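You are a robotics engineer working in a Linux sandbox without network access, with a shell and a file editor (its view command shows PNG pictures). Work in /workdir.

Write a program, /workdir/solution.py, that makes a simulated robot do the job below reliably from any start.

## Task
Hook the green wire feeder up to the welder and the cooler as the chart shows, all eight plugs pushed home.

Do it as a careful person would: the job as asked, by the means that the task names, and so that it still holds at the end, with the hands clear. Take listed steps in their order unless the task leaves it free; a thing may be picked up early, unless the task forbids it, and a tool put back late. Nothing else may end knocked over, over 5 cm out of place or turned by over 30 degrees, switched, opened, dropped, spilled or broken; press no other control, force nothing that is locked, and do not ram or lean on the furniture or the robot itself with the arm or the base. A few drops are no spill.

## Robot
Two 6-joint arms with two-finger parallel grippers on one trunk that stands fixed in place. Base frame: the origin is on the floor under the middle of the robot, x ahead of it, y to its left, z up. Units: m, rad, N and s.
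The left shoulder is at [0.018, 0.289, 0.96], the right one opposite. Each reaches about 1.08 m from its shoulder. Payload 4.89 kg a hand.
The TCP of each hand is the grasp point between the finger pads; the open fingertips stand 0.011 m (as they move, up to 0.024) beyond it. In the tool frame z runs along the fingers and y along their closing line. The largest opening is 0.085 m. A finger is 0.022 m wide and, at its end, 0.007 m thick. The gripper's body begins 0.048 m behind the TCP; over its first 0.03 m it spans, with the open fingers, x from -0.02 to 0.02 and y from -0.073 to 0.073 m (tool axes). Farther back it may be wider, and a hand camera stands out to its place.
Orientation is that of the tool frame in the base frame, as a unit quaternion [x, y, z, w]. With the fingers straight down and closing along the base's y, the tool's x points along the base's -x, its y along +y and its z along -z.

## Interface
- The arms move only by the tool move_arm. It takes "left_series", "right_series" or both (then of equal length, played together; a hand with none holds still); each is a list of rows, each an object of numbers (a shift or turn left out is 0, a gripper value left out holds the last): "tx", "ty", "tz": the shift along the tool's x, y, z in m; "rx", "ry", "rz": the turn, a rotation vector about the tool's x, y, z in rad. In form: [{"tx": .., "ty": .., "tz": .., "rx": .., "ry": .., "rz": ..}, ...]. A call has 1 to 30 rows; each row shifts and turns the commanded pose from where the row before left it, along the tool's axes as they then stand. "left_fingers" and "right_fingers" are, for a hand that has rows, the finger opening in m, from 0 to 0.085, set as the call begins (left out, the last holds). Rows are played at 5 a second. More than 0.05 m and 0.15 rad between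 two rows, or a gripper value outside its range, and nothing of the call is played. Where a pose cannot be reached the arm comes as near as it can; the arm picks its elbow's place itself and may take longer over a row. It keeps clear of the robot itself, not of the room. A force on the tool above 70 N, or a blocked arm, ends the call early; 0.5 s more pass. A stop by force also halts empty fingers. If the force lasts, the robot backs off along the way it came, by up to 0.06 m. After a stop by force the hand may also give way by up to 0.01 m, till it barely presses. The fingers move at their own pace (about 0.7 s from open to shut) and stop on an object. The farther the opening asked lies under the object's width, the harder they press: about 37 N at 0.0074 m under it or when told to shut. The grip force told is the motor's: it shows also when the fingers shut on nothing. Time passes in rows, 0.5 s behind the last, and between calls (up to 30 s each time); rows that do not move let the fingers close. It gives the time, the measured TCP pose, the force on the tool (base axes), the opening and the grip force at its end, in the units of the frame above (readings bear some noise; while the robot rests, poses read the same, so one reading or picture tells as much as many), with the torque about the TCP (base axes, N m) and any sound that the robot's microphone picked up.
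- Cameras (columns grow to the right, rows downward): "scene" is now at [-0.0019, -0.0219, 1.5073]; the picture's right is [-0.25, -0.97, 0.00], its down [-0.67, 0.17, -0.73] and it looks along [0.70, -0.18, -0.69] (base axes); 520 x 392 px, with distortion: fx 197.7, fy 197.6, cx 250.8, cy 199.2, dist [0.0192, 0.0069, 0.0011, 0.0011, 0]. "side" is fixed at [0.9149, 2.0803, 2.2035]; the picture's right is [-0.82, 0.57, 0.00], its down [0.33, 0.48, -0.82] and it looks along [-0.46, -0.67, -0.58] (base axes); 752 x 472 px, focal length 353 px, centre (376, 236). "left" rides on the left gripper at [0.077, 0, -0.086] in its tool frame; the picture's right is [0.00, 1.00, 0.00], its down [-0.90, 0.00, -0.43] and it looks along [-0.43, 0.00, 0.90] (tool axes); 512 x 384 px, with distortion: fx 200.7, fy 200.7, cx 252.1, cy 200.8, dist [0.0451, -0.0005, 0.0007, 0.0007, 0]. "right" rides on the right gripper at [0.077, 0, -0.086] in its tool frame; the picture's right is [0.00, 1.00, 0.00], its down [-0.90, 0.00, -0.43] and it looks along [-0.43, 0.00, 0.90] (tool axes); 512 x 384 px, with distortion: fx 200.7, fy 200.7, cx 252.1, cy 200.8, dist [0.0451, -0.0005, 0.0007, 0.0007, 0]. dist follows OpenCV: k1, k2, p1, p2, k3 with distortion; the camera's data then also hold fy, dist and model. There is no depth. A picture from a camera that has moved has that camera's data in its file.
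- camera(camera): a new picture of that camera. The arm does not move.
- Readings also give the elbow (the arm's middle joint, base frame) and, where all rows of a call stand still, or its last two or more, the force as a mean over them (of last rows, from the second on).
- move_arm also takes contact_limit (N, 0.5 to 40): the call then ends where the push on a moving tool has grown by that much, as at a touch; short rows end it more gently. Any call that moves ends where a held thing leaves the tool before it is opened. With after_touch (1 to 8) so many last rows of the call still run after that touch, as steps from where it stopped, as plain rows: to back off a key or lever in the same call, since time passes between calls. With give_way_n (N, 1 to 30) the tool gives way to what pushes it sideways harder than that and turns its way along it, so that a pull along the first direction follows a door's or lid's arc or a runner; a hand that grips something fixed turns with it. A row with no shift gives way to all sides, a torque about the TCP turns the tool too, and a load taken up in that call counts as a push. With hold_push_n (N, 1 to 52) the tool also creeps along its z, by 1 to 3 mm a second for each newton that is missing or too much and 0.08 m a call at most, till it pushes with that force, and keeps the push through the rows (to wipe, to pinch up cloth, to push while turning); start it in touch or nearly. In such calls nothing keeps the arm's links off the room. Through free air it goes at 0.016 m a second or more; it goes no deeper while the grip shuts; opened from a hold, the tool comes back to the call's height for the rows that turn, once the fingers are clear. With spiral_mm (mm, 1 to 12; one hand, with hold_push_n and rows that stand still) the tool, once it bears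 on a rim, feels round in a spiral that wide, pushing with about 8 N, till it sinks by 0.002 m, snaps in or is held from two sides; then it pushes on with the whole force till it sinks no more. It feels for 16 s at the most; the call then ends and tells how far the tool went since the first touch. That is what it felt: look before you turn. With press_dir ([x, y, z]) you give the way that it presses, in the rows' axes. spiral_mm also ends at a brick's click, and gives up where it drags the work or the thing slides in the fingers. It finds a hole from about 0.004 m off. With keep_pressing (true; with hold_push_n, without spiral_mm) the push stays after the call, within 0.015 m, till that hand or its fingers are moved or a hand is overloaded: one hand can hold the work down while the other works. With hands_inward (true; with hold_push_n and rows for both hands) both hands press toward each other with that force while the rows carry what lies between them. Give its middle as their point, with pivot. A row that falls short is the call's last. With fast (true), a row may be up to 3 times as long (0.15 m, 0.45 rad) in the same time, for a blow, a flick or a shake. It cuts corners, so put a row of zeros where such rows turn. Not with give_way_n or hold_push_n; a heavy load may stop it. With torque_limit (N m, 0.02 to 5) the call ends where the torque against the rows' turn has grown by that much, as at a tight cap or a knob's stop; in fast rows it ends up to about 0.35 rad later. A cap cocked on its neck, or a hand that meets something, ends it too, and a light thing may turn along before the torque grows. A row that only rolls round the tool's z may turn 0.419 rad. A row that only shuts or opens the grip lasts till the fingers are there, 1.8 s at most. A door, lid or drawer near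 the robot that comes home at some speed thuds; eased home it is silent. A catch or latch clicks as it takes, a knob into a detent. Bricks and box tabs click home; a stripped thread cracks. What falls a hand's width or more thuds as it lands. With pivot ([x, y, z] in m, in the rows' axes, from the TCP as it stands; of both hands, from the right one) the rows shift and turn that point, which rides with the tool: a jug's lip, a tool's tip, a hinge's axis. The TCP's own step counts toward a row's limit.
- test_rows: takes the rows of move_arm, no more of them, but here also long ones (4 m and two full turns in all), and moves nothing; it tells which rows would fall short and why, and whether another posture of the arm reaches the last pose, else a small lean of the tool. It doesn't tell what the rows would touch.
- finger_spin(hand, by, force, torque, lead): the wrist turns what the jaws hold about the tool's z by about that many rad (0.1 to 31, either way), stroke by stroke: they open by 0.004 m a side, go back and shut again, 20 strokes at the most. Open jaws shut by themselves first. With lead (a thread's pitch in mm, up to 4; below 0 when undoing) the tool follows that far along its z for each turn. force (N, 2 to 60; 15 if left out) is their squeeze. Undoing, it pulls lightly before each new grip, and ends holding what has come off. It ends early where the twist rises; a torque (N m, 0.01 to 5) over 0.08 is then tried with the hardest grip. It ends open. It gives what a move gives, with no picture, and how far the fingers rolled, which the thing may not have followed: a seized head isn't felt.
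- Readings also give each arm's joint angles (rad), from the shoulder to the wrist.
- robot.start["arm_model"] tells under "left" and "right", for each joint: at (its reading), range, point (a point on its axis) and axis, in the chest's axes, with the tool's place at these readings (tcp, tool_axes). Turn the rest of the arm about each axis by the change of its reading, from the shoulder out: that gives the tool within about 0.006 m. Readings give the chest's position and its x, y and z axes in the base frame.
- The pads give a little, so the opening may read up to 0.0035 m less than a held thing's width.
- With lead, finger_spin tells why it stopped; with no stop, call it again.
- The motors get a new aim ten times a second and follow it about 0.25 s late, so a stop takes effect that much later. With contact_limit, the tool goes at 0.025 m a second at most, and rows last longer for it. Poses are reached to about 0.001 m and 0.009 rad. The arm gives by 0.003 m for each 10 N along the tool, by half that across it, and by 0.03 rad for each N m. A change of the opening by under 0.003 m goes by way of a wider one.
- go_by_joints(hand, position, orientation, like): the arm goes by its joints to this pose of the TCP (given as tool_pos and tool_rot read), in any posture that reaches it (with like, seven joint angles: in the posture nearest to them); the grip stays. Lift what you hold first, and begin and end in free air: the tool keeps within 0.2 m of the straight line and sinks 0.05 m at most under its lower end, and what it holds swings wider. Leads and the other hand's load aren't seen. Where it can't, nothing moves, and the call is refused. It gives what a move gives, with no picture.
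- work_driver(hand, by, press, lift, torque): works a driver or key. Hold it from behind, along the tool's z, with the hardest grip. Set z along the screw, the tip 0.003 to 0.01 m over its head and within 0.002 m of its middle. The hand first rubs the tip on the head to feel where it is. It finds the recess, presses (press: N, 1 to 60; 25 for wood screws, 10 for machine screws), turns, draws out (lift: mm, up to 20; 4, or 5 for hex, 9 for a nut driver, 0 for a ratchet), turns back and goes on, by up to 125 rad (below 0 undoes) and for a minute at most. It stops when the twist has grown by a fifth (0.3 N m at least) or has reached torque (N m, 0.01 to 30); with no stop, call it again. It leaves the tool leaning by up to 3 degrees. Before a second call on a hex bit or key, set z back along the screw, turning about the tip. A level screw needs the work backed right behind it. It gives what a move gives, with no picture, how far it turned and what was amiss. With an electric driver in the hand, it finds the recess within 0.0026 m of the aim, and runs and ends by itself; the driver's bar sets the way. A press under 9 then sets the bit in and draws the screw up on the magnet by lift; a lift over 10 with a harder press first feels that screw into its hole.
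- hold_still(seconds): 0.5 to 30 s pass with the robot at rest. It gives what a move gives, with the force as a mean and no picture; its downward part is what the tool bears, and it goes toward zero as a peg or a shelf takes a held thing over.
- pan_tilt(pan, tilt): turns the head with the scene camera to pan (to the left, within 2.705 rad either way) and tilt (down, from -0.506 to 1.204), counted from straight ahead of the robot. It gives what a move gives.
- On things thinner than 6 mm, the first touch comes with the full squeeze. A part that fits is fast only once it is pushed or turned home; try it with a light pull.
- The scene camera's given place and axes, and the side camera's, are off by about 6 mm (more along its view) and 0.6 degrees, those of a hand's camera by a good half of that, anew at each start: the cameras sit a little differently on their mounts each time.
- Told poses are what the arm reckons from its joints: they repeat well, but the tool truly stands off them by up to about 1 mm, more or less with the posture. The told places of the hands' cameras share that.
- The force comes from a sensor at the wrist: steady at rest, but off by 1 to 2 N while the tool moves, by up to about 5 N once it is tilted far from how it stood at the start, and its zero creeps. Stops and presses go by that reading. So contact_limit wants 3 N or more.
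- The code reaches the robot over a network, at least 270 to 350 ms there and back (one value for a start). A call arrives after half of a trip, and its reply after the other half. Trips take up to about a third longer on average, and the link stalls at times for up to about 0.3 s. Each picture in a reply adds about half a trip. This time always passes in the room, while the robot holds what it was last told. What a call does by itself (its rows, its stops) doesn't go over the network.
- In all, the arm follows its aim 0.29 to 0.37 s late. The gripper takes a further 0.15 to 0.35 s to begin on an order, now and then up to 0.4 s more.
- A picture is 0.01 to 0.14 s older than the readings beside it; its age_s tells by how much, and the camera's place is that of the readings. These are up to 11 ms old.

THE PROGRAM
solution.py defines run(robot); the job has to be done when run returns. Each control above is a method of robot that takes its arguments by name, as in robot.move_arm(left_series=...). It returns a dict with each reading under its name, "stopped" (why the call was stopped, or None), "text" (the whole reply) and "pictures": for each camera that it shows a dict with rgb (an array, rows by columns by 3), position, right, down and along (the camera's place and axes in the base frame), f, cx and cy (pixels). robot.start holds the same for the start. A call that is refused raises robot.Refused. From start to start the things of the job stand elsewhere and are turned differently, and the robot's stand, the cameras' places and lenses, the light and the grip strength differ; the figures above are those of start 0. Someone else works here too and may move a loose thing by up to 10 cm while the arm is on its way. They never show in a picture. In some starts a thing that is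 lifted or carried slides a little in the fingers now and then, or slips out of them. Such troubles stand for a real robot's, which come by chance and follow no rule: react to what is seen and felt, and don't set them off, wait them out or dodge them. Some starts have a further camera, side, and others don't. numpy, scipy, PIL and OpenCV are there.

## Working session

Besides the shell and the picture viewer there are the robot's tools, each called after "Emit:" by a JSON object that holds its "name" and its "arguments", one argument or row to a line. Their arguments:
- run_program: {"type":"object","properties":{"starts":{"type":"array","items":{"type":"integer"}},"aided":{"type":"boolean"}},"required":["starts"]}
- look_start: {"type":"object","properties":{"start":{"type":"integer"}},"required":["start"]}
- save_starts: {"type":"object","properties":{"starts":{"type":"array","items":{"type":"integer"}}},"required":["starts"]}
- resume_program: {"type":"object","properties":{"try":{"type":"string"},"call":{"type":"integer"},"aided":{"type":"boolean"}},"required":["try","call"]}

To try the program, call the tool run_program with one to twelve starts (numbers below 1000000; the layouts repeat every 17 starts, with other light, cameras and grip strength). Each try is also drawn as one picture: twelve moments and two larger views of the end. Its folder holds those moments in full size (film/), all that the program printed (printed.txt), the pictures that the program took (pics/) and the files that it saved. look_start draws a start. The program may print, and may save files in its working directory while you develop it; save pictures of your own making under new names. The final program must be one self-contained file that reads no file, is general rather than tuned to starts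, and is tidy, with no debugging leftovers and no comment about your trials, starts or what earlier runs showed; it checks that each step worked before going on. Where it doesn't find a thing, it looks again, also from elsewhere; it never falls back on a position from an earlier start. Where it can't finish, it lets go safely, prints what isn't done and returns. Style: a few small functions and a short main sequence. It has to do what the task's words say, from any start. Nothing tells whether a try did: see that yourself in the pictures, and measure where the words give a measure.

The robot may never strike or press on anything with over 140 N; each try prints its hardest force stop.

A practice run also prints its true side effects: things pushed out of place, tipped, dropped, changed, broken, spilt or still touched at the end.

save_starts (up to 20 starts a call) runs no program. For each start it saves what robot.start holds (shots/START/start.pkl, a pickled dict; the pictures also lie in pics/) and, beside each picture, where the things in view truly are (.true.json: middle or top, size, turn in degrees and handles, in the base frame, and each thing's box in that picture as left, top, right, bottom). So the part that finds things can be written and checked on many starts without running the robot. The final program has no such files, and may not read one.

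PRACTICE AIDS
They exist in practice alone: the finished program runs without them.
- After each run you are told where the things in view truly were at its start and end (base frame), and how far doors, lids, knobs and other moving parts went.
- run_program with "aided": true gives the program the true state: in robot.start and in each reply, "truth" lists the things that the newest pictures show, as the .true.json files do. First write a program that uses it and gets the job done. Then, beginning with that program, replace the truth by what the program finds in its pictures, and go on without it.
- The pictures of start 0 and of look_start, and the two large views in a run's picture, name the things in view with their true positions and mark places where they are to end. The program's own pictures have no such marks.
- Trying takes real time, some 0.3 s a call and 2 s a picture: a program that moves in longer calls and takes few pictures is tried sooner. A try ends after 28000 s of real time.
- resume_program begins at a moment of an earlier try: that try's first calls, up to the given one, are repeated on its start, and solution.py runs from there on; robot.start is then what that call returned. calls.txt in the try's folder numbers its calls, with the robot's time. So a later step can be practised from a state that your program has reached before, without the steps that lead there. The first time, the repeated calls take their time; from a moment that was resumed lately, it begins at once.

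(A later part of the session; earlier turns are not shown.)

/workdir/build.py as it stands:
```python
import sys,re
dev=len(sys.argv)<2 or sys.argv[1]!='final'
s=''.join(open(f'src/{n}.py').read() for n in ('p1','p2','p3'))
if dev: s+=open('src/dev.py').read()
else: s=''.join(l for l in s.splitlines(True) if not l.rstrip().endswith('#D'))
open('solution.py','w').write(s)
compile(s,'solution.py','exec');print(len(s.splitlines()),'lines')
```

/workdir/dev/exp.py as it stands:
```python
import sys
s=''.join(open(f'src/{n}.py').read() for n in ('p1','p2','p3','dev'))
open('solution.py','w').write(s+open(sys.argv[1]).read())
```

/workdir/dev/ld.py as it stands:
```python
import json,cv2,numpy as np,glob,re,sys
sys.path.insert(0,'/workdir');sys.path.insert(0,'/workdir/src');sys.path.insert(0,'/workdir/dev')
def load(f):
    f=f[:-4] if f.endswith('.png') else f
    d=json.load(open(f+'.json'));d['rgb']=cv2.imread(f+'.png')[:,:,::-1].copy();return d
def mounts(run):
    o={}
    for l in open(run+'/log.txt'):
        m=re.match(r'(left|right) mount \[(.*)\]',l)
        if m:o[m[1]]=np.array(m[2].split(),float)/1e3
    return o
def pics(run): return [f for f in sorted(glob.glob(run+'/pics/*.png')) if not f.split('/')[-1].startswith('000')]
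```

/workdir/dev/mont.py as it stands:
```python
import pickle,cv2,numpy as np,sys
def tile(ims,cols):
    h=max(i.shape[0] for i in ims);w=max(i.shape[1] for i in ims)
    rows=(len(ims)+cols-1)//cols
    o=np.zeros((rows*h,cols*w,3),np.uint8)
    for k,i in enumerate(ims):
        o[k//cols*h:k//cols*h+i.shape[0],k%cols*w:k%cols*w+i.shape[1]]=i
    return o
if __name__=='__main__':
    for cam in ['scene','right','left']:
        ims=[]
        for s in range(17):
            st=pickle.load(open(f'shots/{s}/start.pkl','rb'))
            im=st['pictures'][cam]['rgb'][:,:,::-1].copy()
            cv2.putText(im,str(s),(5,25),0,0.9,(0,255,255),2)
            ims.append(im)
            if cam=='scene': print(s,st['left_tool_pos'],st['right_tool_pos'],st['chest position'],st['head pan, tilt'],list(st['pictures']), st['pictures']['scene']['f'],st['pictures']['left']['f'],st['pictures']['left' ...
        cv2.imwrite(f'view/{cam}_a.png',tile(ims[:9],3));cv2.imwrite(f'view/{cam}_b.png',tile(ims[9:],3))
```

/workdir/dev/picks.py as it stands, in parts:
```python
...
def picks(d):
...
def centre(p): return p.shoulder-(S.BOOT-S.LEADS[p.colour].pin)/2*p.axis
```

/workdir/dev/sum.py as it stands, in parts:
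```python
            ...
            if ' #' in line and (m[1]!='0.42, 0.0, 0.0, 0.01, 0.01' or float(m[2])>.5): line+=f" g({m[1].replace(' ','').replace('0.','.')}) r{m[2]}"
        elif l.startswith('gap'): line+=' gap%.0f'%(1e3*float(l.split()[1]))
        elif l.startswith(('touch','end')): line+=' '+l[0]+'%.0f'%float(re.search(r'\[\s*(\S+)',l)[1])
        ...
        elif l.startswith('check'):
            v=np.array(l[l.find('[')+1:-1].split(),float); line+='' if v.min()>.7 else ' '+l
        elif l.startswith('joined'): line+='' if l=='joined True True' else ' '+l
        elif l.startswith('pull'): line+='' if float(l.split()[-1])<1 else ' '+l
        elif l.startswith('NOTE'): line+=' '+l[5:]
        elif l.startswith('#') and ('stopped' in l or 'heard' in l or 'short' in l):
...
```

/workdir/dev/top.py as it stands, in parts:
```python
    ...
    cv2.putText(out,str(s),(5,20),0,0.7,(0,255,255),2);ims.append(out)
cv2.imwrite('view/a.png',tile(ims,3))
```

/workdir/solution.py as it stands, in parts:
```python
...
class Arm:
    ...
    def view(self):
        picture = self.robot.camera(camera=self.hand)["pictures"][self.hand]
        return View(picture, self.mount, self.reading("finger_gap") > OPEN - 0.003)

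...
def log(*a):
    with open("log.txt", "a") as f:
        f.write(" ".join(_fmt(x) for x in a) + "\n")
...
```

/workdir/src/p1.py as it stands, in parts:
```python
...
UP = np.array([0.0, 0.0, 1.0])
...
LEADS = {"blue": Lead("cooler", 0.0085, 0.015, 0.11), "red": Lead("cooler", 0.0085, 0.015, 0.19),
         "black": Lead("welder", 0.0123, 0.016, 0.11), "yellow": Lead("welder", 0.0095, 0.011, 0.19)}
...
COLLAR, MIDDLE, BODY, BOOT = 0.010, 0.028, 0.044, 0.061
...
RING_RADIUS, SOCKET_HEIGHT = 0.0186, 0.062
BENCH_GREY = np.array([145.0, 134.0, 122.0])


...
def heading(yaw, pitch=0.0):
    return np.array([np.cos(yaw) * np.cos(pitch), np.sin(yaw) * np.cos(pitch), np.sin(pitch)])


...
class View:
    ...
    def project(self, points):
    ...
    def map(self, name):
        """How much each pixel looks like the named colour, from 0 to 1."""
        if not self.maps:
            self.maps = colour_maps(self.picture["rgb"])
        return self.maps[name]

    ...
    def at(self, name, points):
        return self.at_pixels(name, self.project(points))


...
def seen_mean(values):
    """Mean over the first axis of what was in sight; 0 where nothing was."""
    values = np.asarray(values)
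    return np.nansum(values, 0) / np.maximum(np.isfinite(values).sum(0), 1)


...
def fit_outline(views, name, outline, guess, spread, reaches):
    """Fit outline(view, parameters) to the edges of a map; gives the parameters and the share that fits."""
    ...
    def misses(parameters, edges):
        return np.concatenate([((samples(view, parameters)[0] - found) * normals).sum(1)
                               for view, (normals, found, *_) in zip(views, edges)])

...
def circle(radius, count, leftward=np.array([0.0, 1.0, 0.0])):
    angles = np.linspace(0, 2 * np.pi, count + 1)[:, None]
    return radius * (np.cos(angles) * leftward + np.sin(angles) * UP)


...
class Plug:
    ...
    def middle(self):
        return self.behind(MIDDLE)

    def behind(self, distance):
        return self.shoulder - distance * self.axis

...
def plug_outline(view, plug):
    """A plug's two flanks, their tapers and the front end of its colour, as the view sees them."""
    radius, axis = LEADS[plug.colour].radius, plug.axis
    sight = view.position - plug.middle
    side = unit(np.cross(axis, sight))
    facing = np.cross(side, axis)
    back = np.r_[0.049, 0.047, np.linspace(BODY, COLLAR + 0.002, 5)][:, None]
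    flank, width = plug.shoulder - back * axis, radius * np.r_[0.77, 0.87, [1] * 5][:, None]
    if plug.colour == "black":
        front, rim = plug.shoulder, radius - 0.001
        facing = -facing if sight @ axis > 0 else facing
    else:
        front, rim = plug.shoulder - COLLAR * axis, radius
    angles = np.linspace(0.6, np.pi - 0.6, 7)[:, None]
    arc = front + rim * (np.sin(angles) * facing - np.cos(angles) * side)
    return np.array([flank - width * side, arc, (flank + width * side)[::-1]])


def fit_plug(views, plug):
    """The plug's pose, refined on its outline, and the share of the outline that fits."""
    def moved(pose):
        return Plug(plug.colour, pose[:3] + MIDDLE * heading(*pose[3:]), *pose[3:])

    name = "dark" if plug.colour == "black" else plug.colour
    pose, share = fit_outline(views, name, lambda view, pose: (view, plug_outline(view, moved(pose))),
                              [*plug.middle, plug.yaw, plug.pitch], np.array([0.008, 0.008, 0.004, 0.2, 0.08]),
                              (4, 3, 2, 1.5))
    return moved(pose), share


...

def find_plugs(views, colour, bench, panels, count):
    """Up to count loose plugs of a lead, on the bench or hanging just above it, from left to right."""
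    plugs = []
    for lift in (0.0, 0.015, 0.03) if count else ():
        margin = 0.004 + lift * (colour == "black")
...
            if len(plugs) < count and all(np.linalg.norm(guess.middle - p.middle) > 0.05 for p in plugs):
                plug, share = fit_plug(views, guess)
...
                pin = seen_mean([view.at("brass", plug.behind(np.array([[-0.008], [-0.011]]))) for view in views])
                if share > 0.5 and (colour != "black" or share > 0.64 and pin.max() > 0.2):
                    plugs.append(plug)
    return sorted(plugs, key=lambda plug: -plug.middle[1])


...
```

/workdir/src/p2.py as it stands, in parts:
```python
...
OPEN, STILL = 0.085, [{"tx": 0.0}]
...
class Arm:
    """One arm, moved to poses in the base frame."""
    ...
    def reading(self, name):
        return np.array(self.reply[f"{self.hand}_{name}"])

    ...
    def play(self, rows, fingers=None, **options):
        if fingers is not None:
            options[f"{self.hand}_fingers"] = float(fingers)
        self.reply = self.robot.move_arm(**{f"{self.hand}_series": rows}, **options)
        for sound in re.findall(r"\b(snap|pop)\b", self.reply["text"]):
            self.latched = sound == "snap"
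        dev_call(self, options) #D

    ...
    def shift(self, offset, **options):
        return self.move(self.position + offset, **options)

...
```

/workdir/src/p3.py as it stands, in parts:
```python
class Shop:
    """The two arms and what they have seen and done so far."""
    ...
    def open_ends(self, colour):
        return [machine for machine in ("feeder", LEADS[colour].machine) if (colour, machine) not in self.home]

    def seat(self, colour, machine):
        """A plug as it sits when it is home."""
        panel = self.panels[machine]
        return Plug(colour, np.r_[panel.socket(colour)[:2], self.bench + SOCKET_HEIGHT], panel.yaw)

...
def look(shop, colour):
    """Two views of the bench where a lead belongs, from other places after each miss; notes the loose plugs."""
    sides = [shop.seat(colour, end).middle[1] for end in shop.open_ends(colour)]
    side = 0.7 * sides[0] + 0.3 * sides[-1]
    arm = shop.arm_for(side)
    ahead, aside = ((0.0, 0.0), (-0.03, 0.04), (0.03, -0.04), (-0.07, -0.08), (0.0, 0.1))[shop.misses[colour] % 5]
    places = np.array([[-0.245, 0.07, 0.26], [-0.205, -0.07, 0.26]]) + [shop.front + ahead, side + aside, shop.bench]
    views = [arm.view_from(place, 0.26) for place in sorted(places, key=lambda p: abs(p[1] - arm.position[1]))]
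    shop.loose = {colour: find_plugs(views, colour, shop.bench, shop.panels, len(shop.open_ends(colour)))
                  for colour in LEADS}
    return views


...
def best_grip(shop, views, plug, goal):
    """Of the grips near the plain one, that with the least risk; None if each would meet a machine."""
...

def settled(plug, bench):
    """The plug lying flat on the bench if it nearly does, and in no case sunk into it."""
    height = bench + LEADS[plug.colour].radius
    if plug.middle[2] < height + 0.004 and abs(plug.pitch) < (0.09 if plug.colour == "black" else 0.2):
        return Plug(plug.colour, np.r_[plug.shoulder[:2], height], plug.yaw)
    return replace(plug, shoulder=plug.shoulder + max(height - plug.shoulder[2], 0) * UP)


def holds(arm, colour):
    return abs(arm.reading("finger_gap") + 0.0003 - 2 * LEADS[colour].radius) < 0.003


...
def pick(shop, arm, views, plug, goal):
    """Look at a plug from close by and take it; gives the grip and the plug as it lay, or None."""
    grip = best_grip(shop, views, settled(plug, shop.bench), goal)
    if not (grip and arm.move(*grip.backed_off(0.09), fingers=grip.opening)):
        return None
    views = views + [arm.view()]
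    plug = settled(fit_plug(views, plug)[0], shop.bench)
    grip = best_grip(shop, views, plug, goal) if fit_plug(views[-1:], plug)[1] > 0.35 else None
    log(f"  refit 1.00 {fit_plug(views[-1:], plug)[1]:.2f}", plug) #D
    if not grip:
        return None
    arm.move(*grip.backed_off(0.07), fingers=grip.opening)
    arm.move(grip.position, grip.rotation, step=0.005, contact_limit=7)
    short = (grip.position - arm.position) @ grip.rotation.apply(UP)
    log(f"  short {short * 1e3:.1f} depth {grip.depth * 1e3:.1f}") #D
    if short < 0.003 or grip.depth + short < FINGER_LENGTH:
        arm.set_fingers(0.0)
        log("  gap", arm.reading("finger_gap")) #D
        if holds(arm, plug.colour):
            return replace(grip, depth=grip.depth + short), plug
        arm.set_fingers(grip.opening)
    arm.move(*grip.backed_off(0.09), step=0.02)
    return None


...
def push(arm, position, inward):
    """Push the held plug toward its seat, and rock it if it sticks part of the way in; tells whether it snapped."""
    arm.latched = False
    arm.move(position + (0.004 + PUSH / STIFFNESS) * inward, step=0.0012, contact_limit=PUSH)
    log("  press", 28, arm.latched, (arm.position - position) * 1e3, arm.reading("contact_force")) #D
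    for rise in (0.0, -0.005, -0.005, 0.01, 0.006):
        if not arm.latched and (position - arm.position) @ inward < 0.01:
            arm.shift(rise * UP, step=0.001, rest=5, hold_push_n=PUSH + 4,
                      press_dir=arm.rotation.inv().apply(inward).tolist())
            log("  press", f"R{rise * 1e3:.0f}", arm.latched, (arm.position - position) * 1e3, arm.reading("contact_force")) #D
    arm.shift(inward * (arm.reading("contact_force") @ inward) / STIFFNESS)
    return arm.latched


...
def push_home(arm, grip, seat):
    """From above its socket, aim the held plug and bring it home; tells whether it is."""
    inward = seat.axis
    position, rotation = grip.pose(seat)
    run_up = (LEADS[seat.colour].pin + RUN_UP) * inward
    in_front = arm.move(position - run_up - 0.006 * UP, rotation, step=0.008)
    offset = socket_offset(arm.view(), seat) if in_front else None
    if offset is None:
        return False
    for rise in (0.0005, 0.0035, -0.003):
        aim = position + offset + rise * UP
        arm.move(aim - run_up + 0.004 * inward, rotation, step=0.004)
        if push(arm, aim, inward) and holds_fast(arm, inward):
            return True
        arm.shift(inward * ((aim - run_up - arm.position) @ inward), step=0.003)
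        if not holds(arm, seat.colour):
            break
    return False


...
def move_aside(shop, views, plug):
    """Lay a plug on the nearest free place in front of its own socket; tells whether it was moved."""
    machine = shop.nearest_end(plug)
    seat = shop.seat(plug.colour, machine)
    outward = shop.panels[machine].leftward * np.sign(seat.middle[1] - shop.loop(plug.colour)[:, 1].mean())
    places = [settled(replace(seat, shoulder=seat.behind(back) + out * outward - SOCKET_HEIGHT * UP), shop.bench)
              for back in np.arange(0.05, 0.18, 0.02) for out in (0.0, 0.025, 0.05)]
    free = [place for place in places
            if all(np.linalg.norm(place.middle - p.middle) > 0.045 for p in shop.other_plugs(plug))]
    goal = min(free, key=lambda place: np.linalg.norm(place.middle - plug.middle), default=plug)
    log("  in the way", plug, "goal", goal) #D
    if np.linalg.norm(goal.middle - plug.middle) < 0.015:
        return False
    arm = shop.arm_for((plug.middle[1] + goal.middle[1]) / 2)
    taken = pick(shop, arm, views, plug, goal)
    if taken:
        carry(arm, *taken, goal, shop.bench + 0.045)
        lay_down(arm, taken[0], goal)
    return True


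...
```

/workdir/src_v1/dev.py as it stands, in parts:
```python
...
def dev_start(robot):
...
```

```bash
cd /workdir; python - <<'E'
s=open('src/p1.py').read()
s=s.replace('''def fit_plug(views, plug):
    """The plug's pose, refined on its outline, and the share of the outline that fits."""''','''def fit_plug(views, plug, level=False):
    """The plug's pose, refined on its outline, and the share of that which fits. Level keeps height and pitch."""''')
s=s.replace('''    pose, share = fit_outline(views, name, lambda view, pose: (view, plug_outline(view, moved(pose))),
                              [*plug.middle, plug.yaw, plug.pitch], np.array([0.008, 0.008, 0.004, 0.2, 0.08]),
                              (4, 3, 2, 1.5))
''','''    spread = np.array([0.008, 0.008, 1e-5, 0.2, 1e-4] if level else [0.008, 0.008, 0.004, 0.2, 0.08])
    pose, share = fit_outline(views, name, lambda view, pose: (view, plug_outline(view, moved(pose))),
                              [*plug.middle, plug.yaw, plug.pitch], spread, (4, 3, 2, 1.5))
''')
s=s.replace('''def find_plugs(views,''','''def least_share(views, plug):
    """How well a plug's outline has to fit. Black patches abound, so black needs more, above all with no pin."""
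    if plug.colour != "black":
        return 0.5
    pin = seen_mean([view.at("brass", plug.behind(np.array([[-0.008], [-0.011]]))) for view in views])
    return 0.64 if pin.max() > 0.2 else 0.84


def find_plugs(views,''')
s=s.replace('''                pin = seen_mean([view.at("brass", plug.behind(np.array([[-0.008], [-0.011]]))) for view in views])
                if share > 0.5 and (colour != "black" or share > 0.64 and pin.max() > 0.2):
''','''                if share > least_share(views, plug):
''')
open('src/p1.py','w').write(s)
s=open('src/p3.py').read()
a=s.index('def settled('); b=s.index('def holds(')
s=s[:a]+'''def close_fit(shop, views, plug):
    """The plug's pose by the last, close view, and the share of its outline that fits there.

    A light plug that rolls between two views seems to hover, so that is believed only after a miss.
    """
    plug, black = fit_plug(views, plug)[0], plug.colour == "black"
    lift = plug.middle[2] - shop.bench - LEADS[plug.colour].radius
    hovers = lift > 0.004 or abs(plug.pitch) > (0.09 if black else 0.2)
    log(f"  lift {lift * 1e3:.1f} {hovers}") #D
    if not (hovers and (black or shop.misses[plug.colour] % 2)):
        sight = plug.middle - views[-1].position
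        plug = Plug(plug.colour, plug.middle - sight * lift / sight[2] + MIDDLE * heading(plug.yaw), plug.yaw)
    return fit_plug(views[-1:], plug, level=True)


'''+s[b:]
s=s.replace("grip = best_grip(shop, views, settled(plug, shop.bench), goal)","grip = best_grip(shop, views, plug, goal)")
s=s.replace('''    plug = settled(fit_plug(views, plug)[0], shop.bench)
    grip = best_grip(shop, views, plug, goal) if fit_plug(views[-1:], plug)[1] > 0.35 else None
    log(f"  refit 1.00 {fit_plug(views[-1:], plug)[1]:.2f}", plug) #D
''','''    plug, share = close_fit(shop, views, plug)
    grip = best_grip(shop, views, plug, goal) if share > 0.35 else None
    log(f"  refit 1.00 {share:.2f}", plug) #D
''')
s=s.replace('''    places = [settled(replace(seat, shoulder=seat.behind(back) + out * outward - SOCKET_HEIGHT * UP), shop.bench)
''','''    down = (LEADS[plug.colour].radius - SOCKET_HEIGHT) * UP
    places = [replace(seat, shoulder=seat.behind(back) + out * outward + down)
''')
open('src/p3.py','w').write(s)
E
python build.py; grep -n settled solution.py
cat > dev/t15.py <<'E'
from picks import *
R=[]
class Rb: start={}
for d in sorted(sum((glob.glob(f'runs/{a}*') for a in sys.argv[1:]),[])):
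    for k,plug,V,P,t in picks(d):
        shop=S.Shop(Rb);shop.panels=P
        one,s1=S.close_fit(shop,V,plug)
        e=lambda p:np.r_[(centre(p)-t[1])@S.heading(p.yaw),(centre(p)-t[1])@S.heading(p.yaw+np.pi/2),(centre(p)-t[1])[2],np.radians(np.degrees(p.yaw)-t[2])/17.45]*1e3
        R.append((d[5:],k,plug.colour,e(plug),e(one),s1))
np.set_printoptions(precision=1,suppress=True,linewidth=200)
for c in S.LEADS:
    A=np.array([np.r_[r[3],r[4]] for r in R if r[2]==c]);print(c,len(A),'med',np.median(A,0),'sd',A.std(0),np.percentile([r[5] for r in R if r[2]==c],[0,5,50]))
for r in R:
    if (abs(r[4])>[3.5,2.5,2.5,7]).any() or r[5]<.6: print(*r[:5],'%.2f'%r[5])
E
OMP_NUM_THREADS=1 timeout 560 python dev/t15.py 018 013 012
```

```text
990 lines
blue 62 med [-1.6  0.4  0.3 -1.  -2.   0.1  0.4  0.4] sd [2.9 1.4 2.5 1.  1.3 0.5 0.9 1.1] [0.8 0.9 0.9]
red 56 med [-1.2  0.1  0.6  0.  -0.1  0.2  0.2 -0.7] sd [1.1 0.6 0.9 0.7 1.4 0.5 0.9 0.7] [0.7 0.8 0.9]
black 56 med [-1.1 -0.2 -0.2  0.  -1.6 -0.1 -0.   0.1] sd [1.1 0.6 1.1 1.1 1.1 0.5 0.9 1. ] [0.7 0.7 0.9]
yellow 65 med [-1.8  0.1  0.4  0.  -1.1 -0.3  0.2 -0.9] sd [1.5 0.9 0.9 2.  1.4 1.  0.9 2.6] [0.4 0.5 0.7]
012_start1 #48 red [-1.1  0.5  2.  -0. ] [ 4.  -0.1 -1.1  1.3] 0.83
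012_start10 #172 yellow [-2.5  0.7  2.   2. ] [-0.1 -0.   0.2  4.6] 0.56
012_start12 #116 yellow [-3.2  0.4  2.1  0. ] [-1.1 -0.9 -0.8 -1. ] 0.50
012_start15 #70 yellow [-0.7 -0.5 -0.8  0. ] [-2.3 -0.4  0.  -0.4] 0.56
012_start15 #177 yellow [-2.5  0.9  0.9 -2. ] [-4.9 -0.4  0.  -6.4] 0.67
013_start13 #120 yellow [-5.1 -0.9 -0.6 -3. ] [-1.7 -0.3 -0.6 -4.9] 0.44
013_start13 #175 yellow [-4.7 -0.2 -0.6  0. ] [-1.6 -0.9 -0.6  0.7] 0.50
013_start13 #195 yellow [-3.3  1.1 -0.6  1. ] [-0.8  1.5 -0.6  0.4] 0.56
013_start18 #136 black [-0.4 -0.6  1.8  1. ] [-4.5 -0.5  1.8  0.2] 0.94
013_start25 #175 yellow [-3.4 -0.7 -0.2 -2. ] [ 2.2 -0.5 -0.2  4. ] 0.56
013_start25 #195 yellow [-1.9  0.7 -0.2  4. ] [-1.8  0.3 -0.2  7. ] 0.61
013_start29 #88 red [-2.4 -1.1  2.  -1. ] [-3.7 -1.1  2.  -0.8] 0.89
013_start29 #151 black [ 0.4 -0.3  1.8  1. ] [-3.8 -0.2  1.8  0.9] 0.94
018_start35 #48 red [-4.3  0.1 -0.2  0. ] [-4.1 -0.1 -0.2  1.5] 1.00
018_start35 #68 blue [-5.  -0.5 -0.2 -1. ] [-4.4 -0.3 -0.2  1.5] 0.89
018_start35 #88 blue [-3.6 -0.3 -0.2  0. ] [-3.6  0.3 -0.2 -0.7] 0.94
018_start35 #136 black [-1.2  0.5 -0.4  1. ] [-3.8  0.7 -0.4  0.4] 0.94
018_start35 #176 yellow [-1.  -1.3 -0.2 -4. ] [-2.5 -0.8 -0.2 -6. ] 0.56
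018_start40 #116 yellow [-2.5  0.6 -0.5  1. ] [ 0.3 -1.1 -0.5  0.6] 0.56
018_start40 #171 yellow [-2.4 -1.3 -0.5 -4. ] [-0.9 -0.7 -0.5 -5.3] 0.56
018_start43 #153 yellow [-4.5 -0.5 -1.5 -1. ] [-1.4  1.4 -1.5  0.4] 0.50
018_start43 #173 yellow [-5.1  0.1 -1.5  2. ] [-0.3 -1.4 -1.5  0.1] 0.56
018_start46 #26 blue [-3.8  0.4  0.7 -1. ] [-4.1 -0.1  0.7  0.3] 0.89
018_start46 #46 blue [-20.6  10.7  18.1   3. ] [-3.8 -0.8  0.7 -1.1] 1.00
018_start46 #61 blue [-10.1  -0.7   6.5   1. ] [-3.5 -0.8  0.7 -0.3] 0.89
018_start46 #214 blue [-0.9 -0.1  0.7  0. ] [-3.9 -0.4  0.7  0.6] 0.89
018_start53 #48 blue [-2.6 -0.1  1.  -2. ] [-4.  -0.1  1.   0.9] 0.89
```

```bash
cd /workdir; cat > dev/t16.py <<'E'
from picks import *
import cv2
from mont import tile
class Rb: start={}
ims=[]
for a in sys.argv[1:]:
  d,ks=a.split(':')
  for k,plug,V,P,t in picks('runs/'+d):
    if k[1:] in ks.split(','):
        shop=S.Shop(Rb);shop.panels=P
        one,s1=S.close_fit(shop,V,plug);v=V[-1]
        px=v.project(S.plug_outline(v,one)).reshape(-1,2);c=px.mean(0).astype(int)
        for src in (v.picture['rgb'][...,::-1],np.repeat((255*v.map(plug.colour))[...,None],3,2).astype('uint8')):
            im=cv2.resize(src[c[1]-32:c[1]+32,c[0]-20:c[0]+20],None,fx=6,fy=6,interpolation=cv2.INTER_CUBIC)
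            for p in px: cv2.circle(im,tuple(((p-c+[20,32]+.5)*6).astype(int)),2,(255,0,255),-1)
            ims.append(im[::-1,::-1].copy())
cv2.imwrite('view/a.png',tile(ims,4))
E
python dev/t16.py 013_start13:120,175 018_start43:153,173
```

```text
(no output)
```

View /workdir/view/a.png

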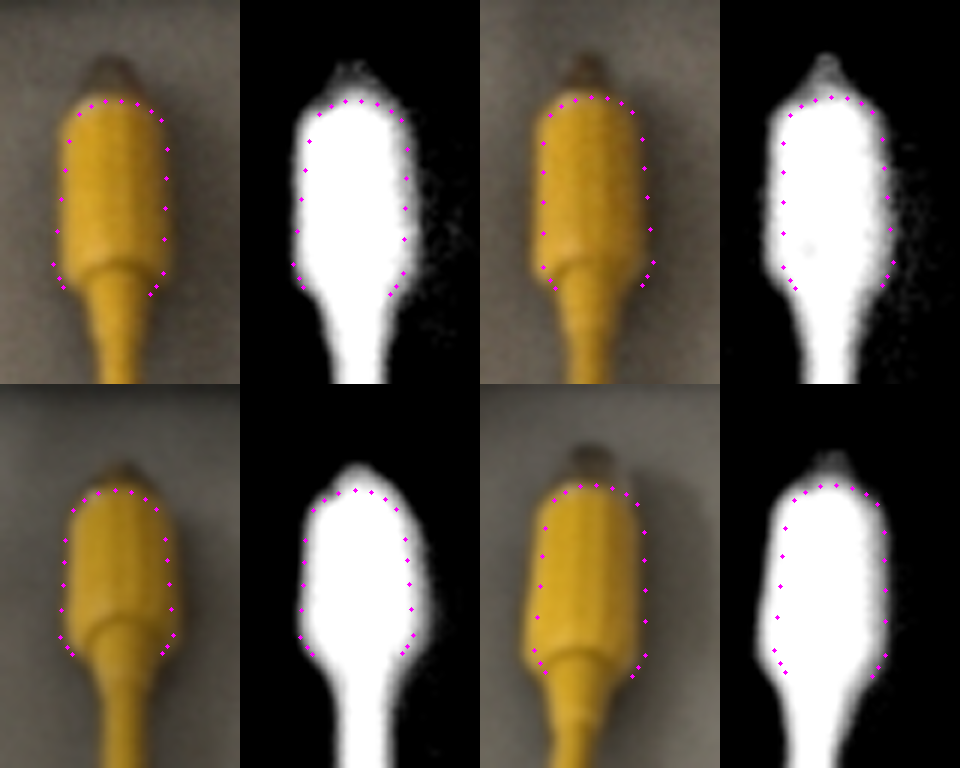

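```bash
cd /workdir; python - <<'E'
s=open('src/p1.py').read()
s=s.replace('''    radius, axis = LEADS[plug.colour].radius, plug.axis
    sight = view.position - plug.middle
''','''    sight, axis = view.position - plug.middle, plug.axis
    radius = LEADS[plug.colour].radius + BLOOM[plug.colour] * np.linalg.norm(sight) / view.picture["f"]
''')
s=s.replace('''BENCH_GREY = np.array([145.0, 134.0, 122.0])
''','''
# The bench's colour in a neutral light, and by how many pixels each colour spreads past an edge.
BENCH_GREY = np.array([145.0, 134.0, 122.0])
BLOOM = {"blue": 0.0, "red": 0.0, "black": 0.0, "yellow": 0.0}
''')
open('src/p1.py','w').write(s)
E
python build.py
cat > dev/t17.py <<'E'
from picks import *
from multiprocessing import Pool
class Rb: start={}
B={'blue':(-.3,0),'red':(0,.3,.6),'yellow':(0,.5,.8,1.1,1.4)}
def f(d):
    R=[]
    for k,plug,V,P,t in picks(d):
        shop=S.Shop(Rb);shop.panels=P
        for b in B.get(plug.colour,()):
            S.BLOOM[plug.colour]=b
            two,s2=S.fit_plug(V[:2],plug)
            one,s1=S.close_fit(shop,V,two)
            e=lambda p:np.r_[(centre(p)-t[1])@S.heading(p.yaw),(centre(p)-t[1])@S.heading(p.yaw+np.pi/2),(centre(p)-t[1])[2],np.radians(np.degrees(p.yaw)-t[2])/17.45]*1e3
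            R.append((plug.colour,b,np.r_[e(two),e(one)],s2,s1))
    return R
with Pool(2) as p: R=sum(p.map(f,sorted(sum((glob.glob(f'runs/{a}*') for a in sys.argv[1:]),[]))),[])
np.set_printoptions(precision=2,suppress=True,linewidth=200)
for c in B:
  for b in B[c]:
    Q=[r for r in R if r[:2]==(c,b)];A=np.array([r[2] for r in Q])
    print(c,b,'med',np.median(A,0).round(1),'mad',(1.48*np.median(abs(A-np.median(A,0)),0)).round(1),np.percentile([r[3] for r in Q],[0,5,50]),np.percentile([r[4] for r in Q],[0,5,50]))
E
OMP_NUM_THREADS=1 timeout 570 python dev/t17.py 018 013
```

```text
993 lines
blue -0.3 med [-2.3  0.4  0.1 -0.1 -1.8  0.2  0.4  0. ] mad [1.5 0.5 0.6 0.7 1.4 0.5 0.9 0.5] [0.72 0.94 1.  ] [0.89 0.89 1.  ]
blue 0 med [-2.1  0.4 -0.1 -0.9 -2.2  0.2  0.4  0.2] mad [1.6 0.4 0.7 1.  1.3 0.5 0.9 1. ] [0.64 0.86 0.97] [0.83 0.88 0.89]
red 0 med [-1.4  0.3  1.7  0.2 -0.3  0.2  0.3 -0.7] mad [0.8 0.9 1.  0.7 1.1 0.7 1.  0.6] [0.83 0.89 0.97] [0.72 0.78 0.94]
red 0.3 med [-0.9  0.1  0.5 -0.  -0.4  0.   0.3 -0.2] mad [0.7 0.7 0.9 0.5 1.  0.6 1.  0.5] [0.94 0.97 1.  ] [0.78 0.88 0.94]
red 0.6 med [-0.6  0.  -0.4 -0.3 -0.4 -0.   0.3 -0.1] mad [0.7 0.8 0.9 0.9 1.  0.6 1.  0.6] [0.83 0.89 0.97] [0.83 0.89 0.94]
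yellow 0 med [-2.6 -0.5  3.3 -0.3 -1.4 -0.4  0.4 -1. ] mad [1.2 1.  1.  2.  1.3 1.2 1.3 1.2] [0.58 0.64 0.72] [0.5  0.56 0.64]
yellow 0.5 med [-1.9 -0.   1.4  0.  -2.3 -0.   0.4 -0.7] mad [0.7 0.6 0.7 1.4 1.3 0.7 1.3 1.6] [0.72 0.72 0.86] [0.56 0.61 0.72]
yellow 0.8 med [-1.5 -0.1  0.2  0.  -2.4 -0.2  0.4 -0.3] mad [0.7 0.7 0.6 0.7 1.1 0.7 1.3 1.1] [0.75 0.83 0.94] [0.61 0.72 0.92]
yellow 1.1 med [-1.4 -0.1 -0.5  0.  -2.2 -0.2  0.4 -0. ] mad [0.9 0.6 0.7 0.7 1.1 0.6 1.3 0.6] [0.78 0.81 0.94] [0.83 0.83 0.94]
yellow 1.4 med [-1.2 -0.1 -1.2  0.4 -2.  -0.1  0.4 -0.1] mad [0.9 0.6 0.6 1.1 1.2 0.5 1.3 0.4] [0.69 0.75 0.92] [0.83 0.83 0.94]
```

```bash
cd /workdir; for d in 013_start25 013_start16 018_start46 018_start21 018_start53; do echo $d; grep -E 'press 28|JOB' runs/$d/log.txt | awk '/JOB/{c=$2} /press/{print c,$0}' | cut -c1-70 | head -9; done; grep -h -i 'grip' runs/018_start46/printed.txt | head -3
```

```text
013_start25
blue   press 28 True [ 6.4  0.3 -1.4] [-20.1  -1.8   1.4]
blue   press 28 True [ 5.4 -0.2 -0.5] [-19.8   3.1   2.1]
red   press 28 True [ 5.5  0.2 -0.8] [-21.6  -2.3   0.6]
red   press 28 True [ 6.4 -0.5 -0.8] [-20.3   2.1   1.1]
black   press 28 True [ 3.6  0.1 -1. ] [-25.7  -0.4   1.2]
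black   press 28 True [ 1.324 -0.783 -0.75 ] [-1.6 -0.4 -1.7]
yellow   press 28 True [ 6.3  0.3 -0.8] [-21.5  -0.4   1. ]
yellow   press 28 True [ 6.9 -0.4 -0.6] [-21.6   2.8  -0.2]
013_start16
blue   press 28 True [ 5.   0.4 -1.1] [-24.6  -4.7   0.9]
blue   press 28 True [ 4.3  0.4 -0.8] [-24.7  -5.1   1.8]
red   press 28 True [ 7.2  0.9 -1.2] [-19.7  -2.7   0.3]
red   press 28 True [ 4.4 -0.4 -1.2] [-22.3   1.7   2.1]
black   press 28 True [ 0.678 -0.162 -0.408] [-1.9 -0.6 -1.7]
black   press 28 True [-0.576  0.178 -0.031] [-2.4 -1.7 -1.3]
yellow   press 28 True [ 6.1  0.3 -0.8] [-23.5  -3.3   0.1]
yellow   press 28 True [ 5.2 -0.3 -0.6] [-25.7  -1.9   0. ]
018_start46
blue   press 28 True [ 4.5  0.7 -1.1] [-22.7   0.8   0.9]
blue   press 28 False [ 4.2  1.5 -1.3] [-23.7  -4.6   1.3]
blue   press 28 False [ 6.1  1.2 -0.7] [-18.   -4.7   1.7]
blue   press 28 False [10.7  1.4 -0.4] [-1.4  1.3 -0.4]
black   press 28 True [ 1.6  0.6 -0.8] [-2.   1.1 -0.4]
black   press 28 True [ 2.9 -0.2  0. ] [-1.9  0.8 -0.6]
yellow   press 28 True [ 6.2  0.1 -1.1] [-25.9   1.2   1.1]
yellow   press 28 True [ 5.4  0.1 -0.3] [-25.1   3.5   3.1]
blue   press 28 True [ 5.8  1.6 -0.4] [-20.6  -6.1   1.9]
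018_start21
blue   press 28 True [-1.383 -0.286 -0.873] [-3.7  0.9  0.2]
blue   press 28 True [1.055 0.201 0.319] [-2.9  0.   1.7]
red   press 28 True [ 0.148 -0.436 -0.766] [ 0.2 -0.2 -1.1]
red   press 28 True [ 1.225 -0.352 -0.15 ] [ 1.  -1.7 -0.8]
black   press 28 False [-4.   0.  -0.9] [ 0.4 -0.7 -0.8]
black   press 28 True [1.499 0.092 0.933] [-2.6  0.5  0.3]
yellow   press 28 True [1.7 0.2 0.8] [-3.3  0.3  2.1]
yellow   press 28 True [ 2.8 -0.4 -0. ] [-0.7  0.4  2.3]
018_start53
blue   press 28 True [-1.6 -0.2 -0.9] [-4.2 -0.1 -0.7]
blue   press 28 True [ 0.502 -0.784 -0.102] [-3.5  2.4  0.7]
red   press 28 True [-0.777 -0.248 -0.652] [-1.8  0.5 -0.7]
red   press 28 True [-0.296 -0.79  -1.05 ] [-0.3 -0.8 -1.8]
black   press 28 True [ 1.345 -0.362 -0.193] [-5.8 -0.6 -0.4]
black   press 28 True [0.342 0.065 0.675] [-4.1 -0.4 -0.4]
yellow   press 28 True [ 1.266 -0.125 -0.719] [-1.8 -0.9 -1.4]
yellow   press 28 True [-0.802 -0.283 -0.653] [-4.1  0.4 -1.2]
```

```bash
cd /workdir; python - <<'E'
import glob,re,numpy as np
R=[]
for d in sorted(glob.glob('runs/01[0238]*')):
    F=[];O=[];fails=0
    for l in open(d+'/log.txt'):
        if l.startswith('JOB'): c=l.split()[1]
        m=re.match(r'\s*press 28 (\w+) \[(.*?)\] \[(.*?)\]',l)
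        if m and c!='black':
            p=np.array(m[2].split(),float);f=np.array(m[3].split(),float)
            if m[1]=='True': F.append(np.linalg.norm(f[:2]));O.append(p[0])
    if F: R.append((round(np.mean(O),1),d[5:],sorted(round(f) for f in F if f>12)))
for r in sorted(R,reverse=True): print(*r)
E
ls runs/018_start46; grep -o 'grip[^.]*\.[^.]*' runs/018_start46/calls.txt | head -3
```

```text
6.2 013_start25 [20, 20, 20, 22, 22, 22]
5.4 013_start16 [20, 22, 24, 25, 25, 26]
5.2 018_start46 [21, 23, 23, 23, 25, 26]
4.6 012_start10 [23, 24, 25, 27, 27]
4.1 013_start29 [21, 22, 23, 24]
4.0 013_start13 [27, 27, 28, 28]
3.7 012_start3 [25, 25, 26, 27]
3.3 012_start7 [24, 25, 26, 27]
2.7 013_start3 [26, 26, 27, 27, 27]
2.7 013_start18 [14, 24]
2.7 012_start2 [21, 24, 26, 27]
1.9 018_start32 [25, 28]
1.1 018_start35 [25]
1.0 013_start32 [27]
0.9 018_start21 []
0.8 012_start4 []
0.6 018_start49 [26]
0.6 018_start48 []
0.6 018_start37 []
0.3 018_start40 []
0.3 013_start21 []
0.3 012_start15 []
-0.3 018_start53 []
-0.5 012_start12 []
-1.1 012_start1 []
-1.6 018_start43 []
calls.txt
film
film.png
log.txt
pics
printed.txt
solution.py
truth.txt
```

```bash
cd /workdir; grep -B1 ' aim' runs/013_start25/log.txt | grep pic | tr '\n' ' '
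cat > dev/e1.py <<'E'
def run(robot):
    dev_start(robot)
    r=robot.move_arm(right_series=STILL)
    hand='left' if r['left_finger_gap']<0.03 else 'right'
    arm=Arm(robot,hand);arm.reply=r
    rot=arm.rotation;side=rot.apply([0,1,0]);inward=np.cross(side,UP);p0=arm.position
    log(hand,arm.reading('gripper_force'),arm.reading('finger_gap'))
    v=rot.inv().apply(inward);row=lambda d:[dict(tx=v[0]*d,ty=v[1]*d,tz=v[2]*d)]
    arm.play(4*row(0.003));o=[];n=0
    for i in range(40):
        arm.play(row(0.0007));o.append(f"{(arm.position-p0)@inward*1e3:.1f}:{-arm.reading('contact_force')@inward:.0f}"+'!'*arm.latched)
        n+=arm.latched
        if n>12: break
    log(' '.join(o))
E
python dev/exp.py dev/e1.py
```

```text
      #33 pic right       #55 pic left       #77 pic right       #99 pic left       #142 pic right       #162 pic right       #182 pic right       #202 pic right 
```

Emit:
{"name": "resume_program", "arguments": {
  "try": "013_start25",
  "call": 34,
  "aided": true
}}

```text
start 25: the program ran to its end; ended at 116 s after 30 calls; force stops 0; side effects: hk blue lead b is still touched; picture: runs/019_start25/film.png
truly, at the start (base frame, m): black power lead middle [0.716, -0.425, 0.747]; black plug middle [0.754, -0.325, 0.752], turned -55.0 degrees; black plug middle [0.823, -0.423, 0.752], turned -55.0 degrees; yellow control lead middle [0.684, -0.347, 0.744]; yellow plug middle [0.822, -0.23, 0.749], turned -96.0 degrees; yellow plug middle [0.796, -0.489, 0.749], turned -96.0 degrees; blue hose middle [0.707, 0.049, 0.745]; blue plug middle [0.801, 0.1, 0.748], turned -96.0 degrees; blue plug middle [0.789, -0.02, 0.748], turned -96.0 degrees; red hose middle [0.651, 0.052, 0.745]; red plug middle [0.8,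 0.149, 0.748], turned -102.0 degrees; red plug middle [0.75, -0.096, 0.748], turned -102.0 degrees
truly, at the end (base frame, m): black power lead middle [0.716, -0.425, 0.747]; black plug middle [0.754, -0.325, 0.752], turned -55.0 degrees; black plug middle [0.823, -0.423, 0.752], turned -55.0 degrees; yellow control lead middle [0.684, -0.347, 0.744]; yellow plug middle [0.822, -0.23, 0.749], turned -96.0 degrees; yellow plug middle [0.796, -0.489, 0.749], turned -96.0 degrees; blue hose middle [0.78, 0.004, 0.771]; blue plug middle [0.862, 0.075, 0.748], turned -81.0 degrees; blue plug middle [0.872, -0.053, 0.801], turned -90.0 degrees; red hose middle [0.651, 0.052, 0.745]; red plug middle [0.8, 0.149, 0.748], turned -102.0 degrees; red plug middle [0.75, -0.096, 0.748], turned -102.0 degrees; green wire feeder middle [1.057, -0.155, 0.841], turned -90.0 degrees; grey water cooler middle [1.052, 0.099, 0.835], turned -87.0 degrees; red inverter welder middle [1.038, -0.443, 0.851], turned -98.0 degrees
```

Emit:
{"name": "resume_program", "arguments": {
  "try": "013_start25",
  "call": 143,
  "aided": true
}}

```text
start 25: the program ran to its end; ended at 380 s after 37 calls; force stops 0; side effects: hk black lead a is still touched; picture: runs/020_start25/film.png
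truly, at the start (base frame, m): black power lead middle [0.716, -0.425, 0.747]; black plug middle [0.754, -0.325, 0.752], turned -55.0 degrees; black plug middle [0.823, -0.423, 0.752], turned -55.0 degrees; yellow control lead middle [0.684, -0.347, 0.744]; yellow plug middle [0.822, -0.23, 0.749], turned -96.0 degrees; yellow plug middle [0.796, -0.489, 0.749], turned -96.0 degrees; blue hose middle [0.707, 0.049, 0.745]; blue plug middle [0.801, 0.1, 0.748], turned -96.0 degrees; blue plug middle [0.789, -0.02, 0.748], turned -96.0 degrees; red hose middle [0.651, 0.052, 0.745]; red plug middle [0.8, 0.149, 0.748], turned -102.0 degrees; red plug middle [0.75, -0.096, 0.748], turned -102.0 degrees
truly, at the end (base frame, m): black power lead middle [0.759, -0.305, 0.774]; black plug middle [0.872, -0.257, 0.802], turned -90.0 degrees; black plug middle [0.805, -0.408, 0.752], turned -122.0 degrees; yellow control lead middle [0.69, -0.333, 0.744]; yellow plug middle [0.822, -0.188, 0.749], turned -86.0 degrees; blue hose middle [0.792, 0.003, 0.797]; blue plug middle [0.89, 0.059, 0.801], turned -89.0 degrees; blue plug middle [0.872, -0.054, 0.802], turned -89.0 degrees; red hose middle [0.752, 0.002, 0.784]; red plug middle [0.887, 0.124, 0.801], turned -88.0 degrees; red plug middle [0.872, -0.119, 0.801], turned -90.0 degrees; green wire feeder middle [1.057, -0.155, 0.841], turned -90.0 degrees; red inverter welder middle [1.038, -0.443, 0.851], turned -98.0 degrees; grey water cooler middle [1.052, 0.099, 0.835], turned -87.0 degrees
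```

Emit:
{"name": "resume_program", "arguments": {
  "try": "013_start25",
  "call": 183,
  "aided": true
}}

```text
start 25: the program ran to its end; ended at 447 s after 20 calls; force stops 0; side effects: hk yellow lead a is still touched; picture: runs/021_start25/film.png
truly, at the start (base frame, m): black power lead middle [0.716, -0.425, 0.747]; black plug middle [0.754, -0.325, 0.752], turned -55.0 degrees; black plug middle [0.823, -0.423, 0.752], turned -55.0 degrees; yellow control lead middle [0.684, -0.347, 0.744]; yellow plug middle [0.822, -0.23, 0.749], turned -96.0 degrees; yellow plug middle [0.796, -0.489, 0.749], turned -96.0 degrees; blue hose middle [0.707, 0.049, 0.745]; blue plug middle [0.801, 0.1, 0.748], turned -96.0 degrees; blue plug middle [0.789, -0.02, 0.748], turned -96.0 degrees; red hose middle [0.651, 0.052, 0.745]; red plug middle [0.8, 0.149, 0.748], turned -102.0 degrees; red plug middle [0.75, -0.096, 0.748], turned -102.0 degrees
truly, at the end (base frame, m): black power lead middle [0.789, -0.301, 0.79]; black plug middle [0.864, -0.253, 0.8], turned -97.0 degrees; black plug middle [0.891, -0.357, 0.801], turned -96.0 degrees; yellow control lead middle [0.717, -0.317, 0.761]; yellow plug middle [0.87, -0.187, 0.802], turned -90.0 degrees; blue hose middle [0.792, 0.003, 0.797]; blue plug middle [0.89, 0.059, 0.801], turned -89.0 degrees; blue plug middle [0.872, -0.054, 0.802], turned -89.0 degrees; red hose middle [0.752, 0.002, 0.784]; red plug middle [0.887, 0.124, 0.801], turned -88.0 degrees; red plug middle [0.872, -0.119, 0.801], turned -90.0 degrees; green wire feeder middle [1.057, -0.155, 0.841], turned -90.0 degrees; red inverter welder middle [1.038, -0.443, 0.851], turned -98.0 degrees; grey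 water cooler middle [1.052, 0.099, 0.835], turned -87.0 degrees
```

```bash
cd /workdir; for d in 019 020 021; do grep -v '#' runs/${d}_start25/log.txt; done
```

```text
right 20.1 0.017
11.1:5 12.3:5 13.1:6 13.1:6 13.9:7 14.1:8 14.7:11 14.7:11 15.0:12 15.6:14 15.6:14 15.9:15 16.4:16 17.7:12 18.4:12 19.5:12! 20.0:12! 20.3:15! 20.3:15! 20.4:18! 20.6:21! 20.6:21! 21.9:20! 21.9:20! 22.6:21! 22.7:21! 23.6:21! 24.2:22!
right 21. 0.025
12.4:4 12.7:4 12.9:5 13.8:6 14.1:8 14.3:9 14.3:9 16.1:6 16.9:6 17.5:7 18.0:9 18.5:9 18.7:10 19.1:13 19.1:12 19.9:13 20.0:16 20.2:17 20.6:18 20.8:20 22.7:15 22.9:15 24.2:15! 24.2:15! 24.9:17! 24.9:17! 24.9:20! 25.0:23! 25.3:26! 25.3:26! 25.9:28! 25.9:28! 26.2:29! 27.5:28! 27.6:28!
right 20.1 0.019
10.0:11 10.5:13 10.8:14 12.9:10 13.1:11 14.2:10! 14.2:11! 14.7:13! 14.7:15! 14.7:15! 15.0:19! 15.3:21! 15.3:21! 16.3:22! 16.3:22! 17.1:22! 17.8:22! 18.6:22!
```

```bash
cd /workdir; python - <<'E'
s=open('src/p1.py').read()
s=s.replace('''# The bench's colour in a neutral light, and by how many pixels each colour spreads past an edge.''','''# The bench's colour in a neutral light, and by how many pixels each colour's map spreads past an edge.''')
s=s.replace('BLOOM = {"blue": 0.0, "red": 0.0, "black": 0.0, "yellow": 0.0}','BLOOM = {"blue": -0.25, "red": 0.35, "black": 0.0, "yellow": 1.1}')
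s=s.replace('''def find_plugs(views, colour, bench, panels, count):
    """Up to count loose plugs of a lead, on the bench or hanging just above it, from left to right."""
    plugs = []
    for lift in (0.0, 0.015, 0.03) if count else ():
''','''def find_plugs(views, colour, bench, panels, seated):
    """A lead's plugs other than the seated ones, on the bench or hanging just above it, from left to right."""
    plugs = list(seated)
    for lift in (0.0, 0.015, 0.03):
''')
s=s.replace("if len(plugs) < count and all(np.linalg.norm(guess.middle - p.middle) > 0.05 for p in plugs):","if len(plugs) < 2 and all(np.linalg.norm(guess.middle - p.middle) > 0.045 for p in plugs):")
s=s.replace("return sorted(plugs, key=lambda plug: -plug.middle[1])","return sorted(plugs[len(seated):], key=lambda plug: -plug.middle[1])")
open('src/p1.py','w').write(s)
s=open('src/p3.py').read()
s=s.replace('''    shop.loose = {colour: find_plugs(views, colour, shop.bench, shop.panels, len(shop.open_ends(colour)))
                  for colour in LEADS}
''','''    for name in LEADS:
        seated = [shop.seat(*end) for end in shop.home if end[0] == name]
        shop.loose[name] = find_plugs(views, name, shop.bench, shop.panels, seated)
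''')
s=s.replace("if not arm.latched and (position - arm.position) @ inward < 0.01:","if not arm.latched and abs((arm.position - position) @ inward) < 0.01:")
s=s.replace('''        arm.shift(inward * ((aim - run_up - arm.position) @ inward), step=0.003)
        if not holds(arm, seat.colour):
''','''        slid = (arm.position - aim) @ inward > 0.005
        arm.shift(inward * ((aim - run_up - arm.position) @ inward), step=0.003)
        if slid or not holds(arm, seat.colour):
''')
s=s.replace('''log("  gap", arm.reading("finger_gap")) #D''','''log("  gap", arm.reading("finger_gap"), arm.reading("gripper_force")) #D''')
open('src/p3.py','w').write(s)
E
sed -n '/^def find_plugs/,/^def lies_under/p' src/p1.py
```

```text
def find_plugs(views, colour, bench, panels, seated):
    """A lead's plugs other than the seated ones, on the bench or hanging just above it, from left to right."""
    plugs = list(seated)
    for lift in (0.0, 0.015, 0.03):
        margin = 0.004 + lift * (colour == "black")
        for guess in plug_candidates(views, colour, bench + LEADS[colour].radius + lift, panels, margin):
            if len(plugs) < 2 and all(np.linalg.norm(guess.middle - p.middle) > 0.045 for p in plugs):
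                plug, share = fit_plug(views, guess)
                if share > 0.3: log(f"   cand lift {lift} share {share:.2f}", plug) #D
                if share > least_share(views, plug):
                    plugs.append(plug)
    return sorted(plugs[len(seated):], key=lambda plug: -plug.middle[1])


def lies_under(view, plugs, upper):
```

```bash
cd /workdir; python - <<'E'
s=open('src/p1.py').read()
s=s.replace("p.middle) > 0.045 for p in plugs):","p.middle) > 0.05 for p in plugs):")
s=s.replace('''    for lift in (0.0, 0.015, 0.03):
        margin''','''    for lift in (0.0, 0.015, 0.03):
        if len(plugs) == 2:
            break
        margin''')
open('src/p1.py','w').write(s)
s=open('dev/sum.py').read()
s=s.replace("line+=' gap%.0f'%(1e3*float(l.split()[1]))","line+=' gap%.0f'%(1e3*float(l.split()[1]))+(' GRIP'+l.split()[2] if 'blue2' in line and len(l.split())>2 else '')")
s=s.replace("        elif l.startswith('NOTE')","        elif l.startswith('lift'): line+=' '+l if 'True' in l else ''\n        elif l.startswith('NOTE')")
s=s.replace("if v.min()>.7","if v.max()>.6")
open('dev/sum.py','w').write(s)
open('dev/odd.sh','w').write('''python dev/sum.py "$@" | grep -v -E '^[a-z]+[12] t[0-9]+ #[0-9]+ y-?[0-9]+ gap[0-9]+ a-?[0-9.]+ P28!\\([^)]*\\)$' | sed -E 's/ a-?[0-9.]+ P28!\\([^)]*\\)$/ ok/' | cut -c1-230 | tr '\\n' '|' | sed 's/|== /\\n/g'; echo\n''')
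E
python build.py
```

```text
997 lines
```

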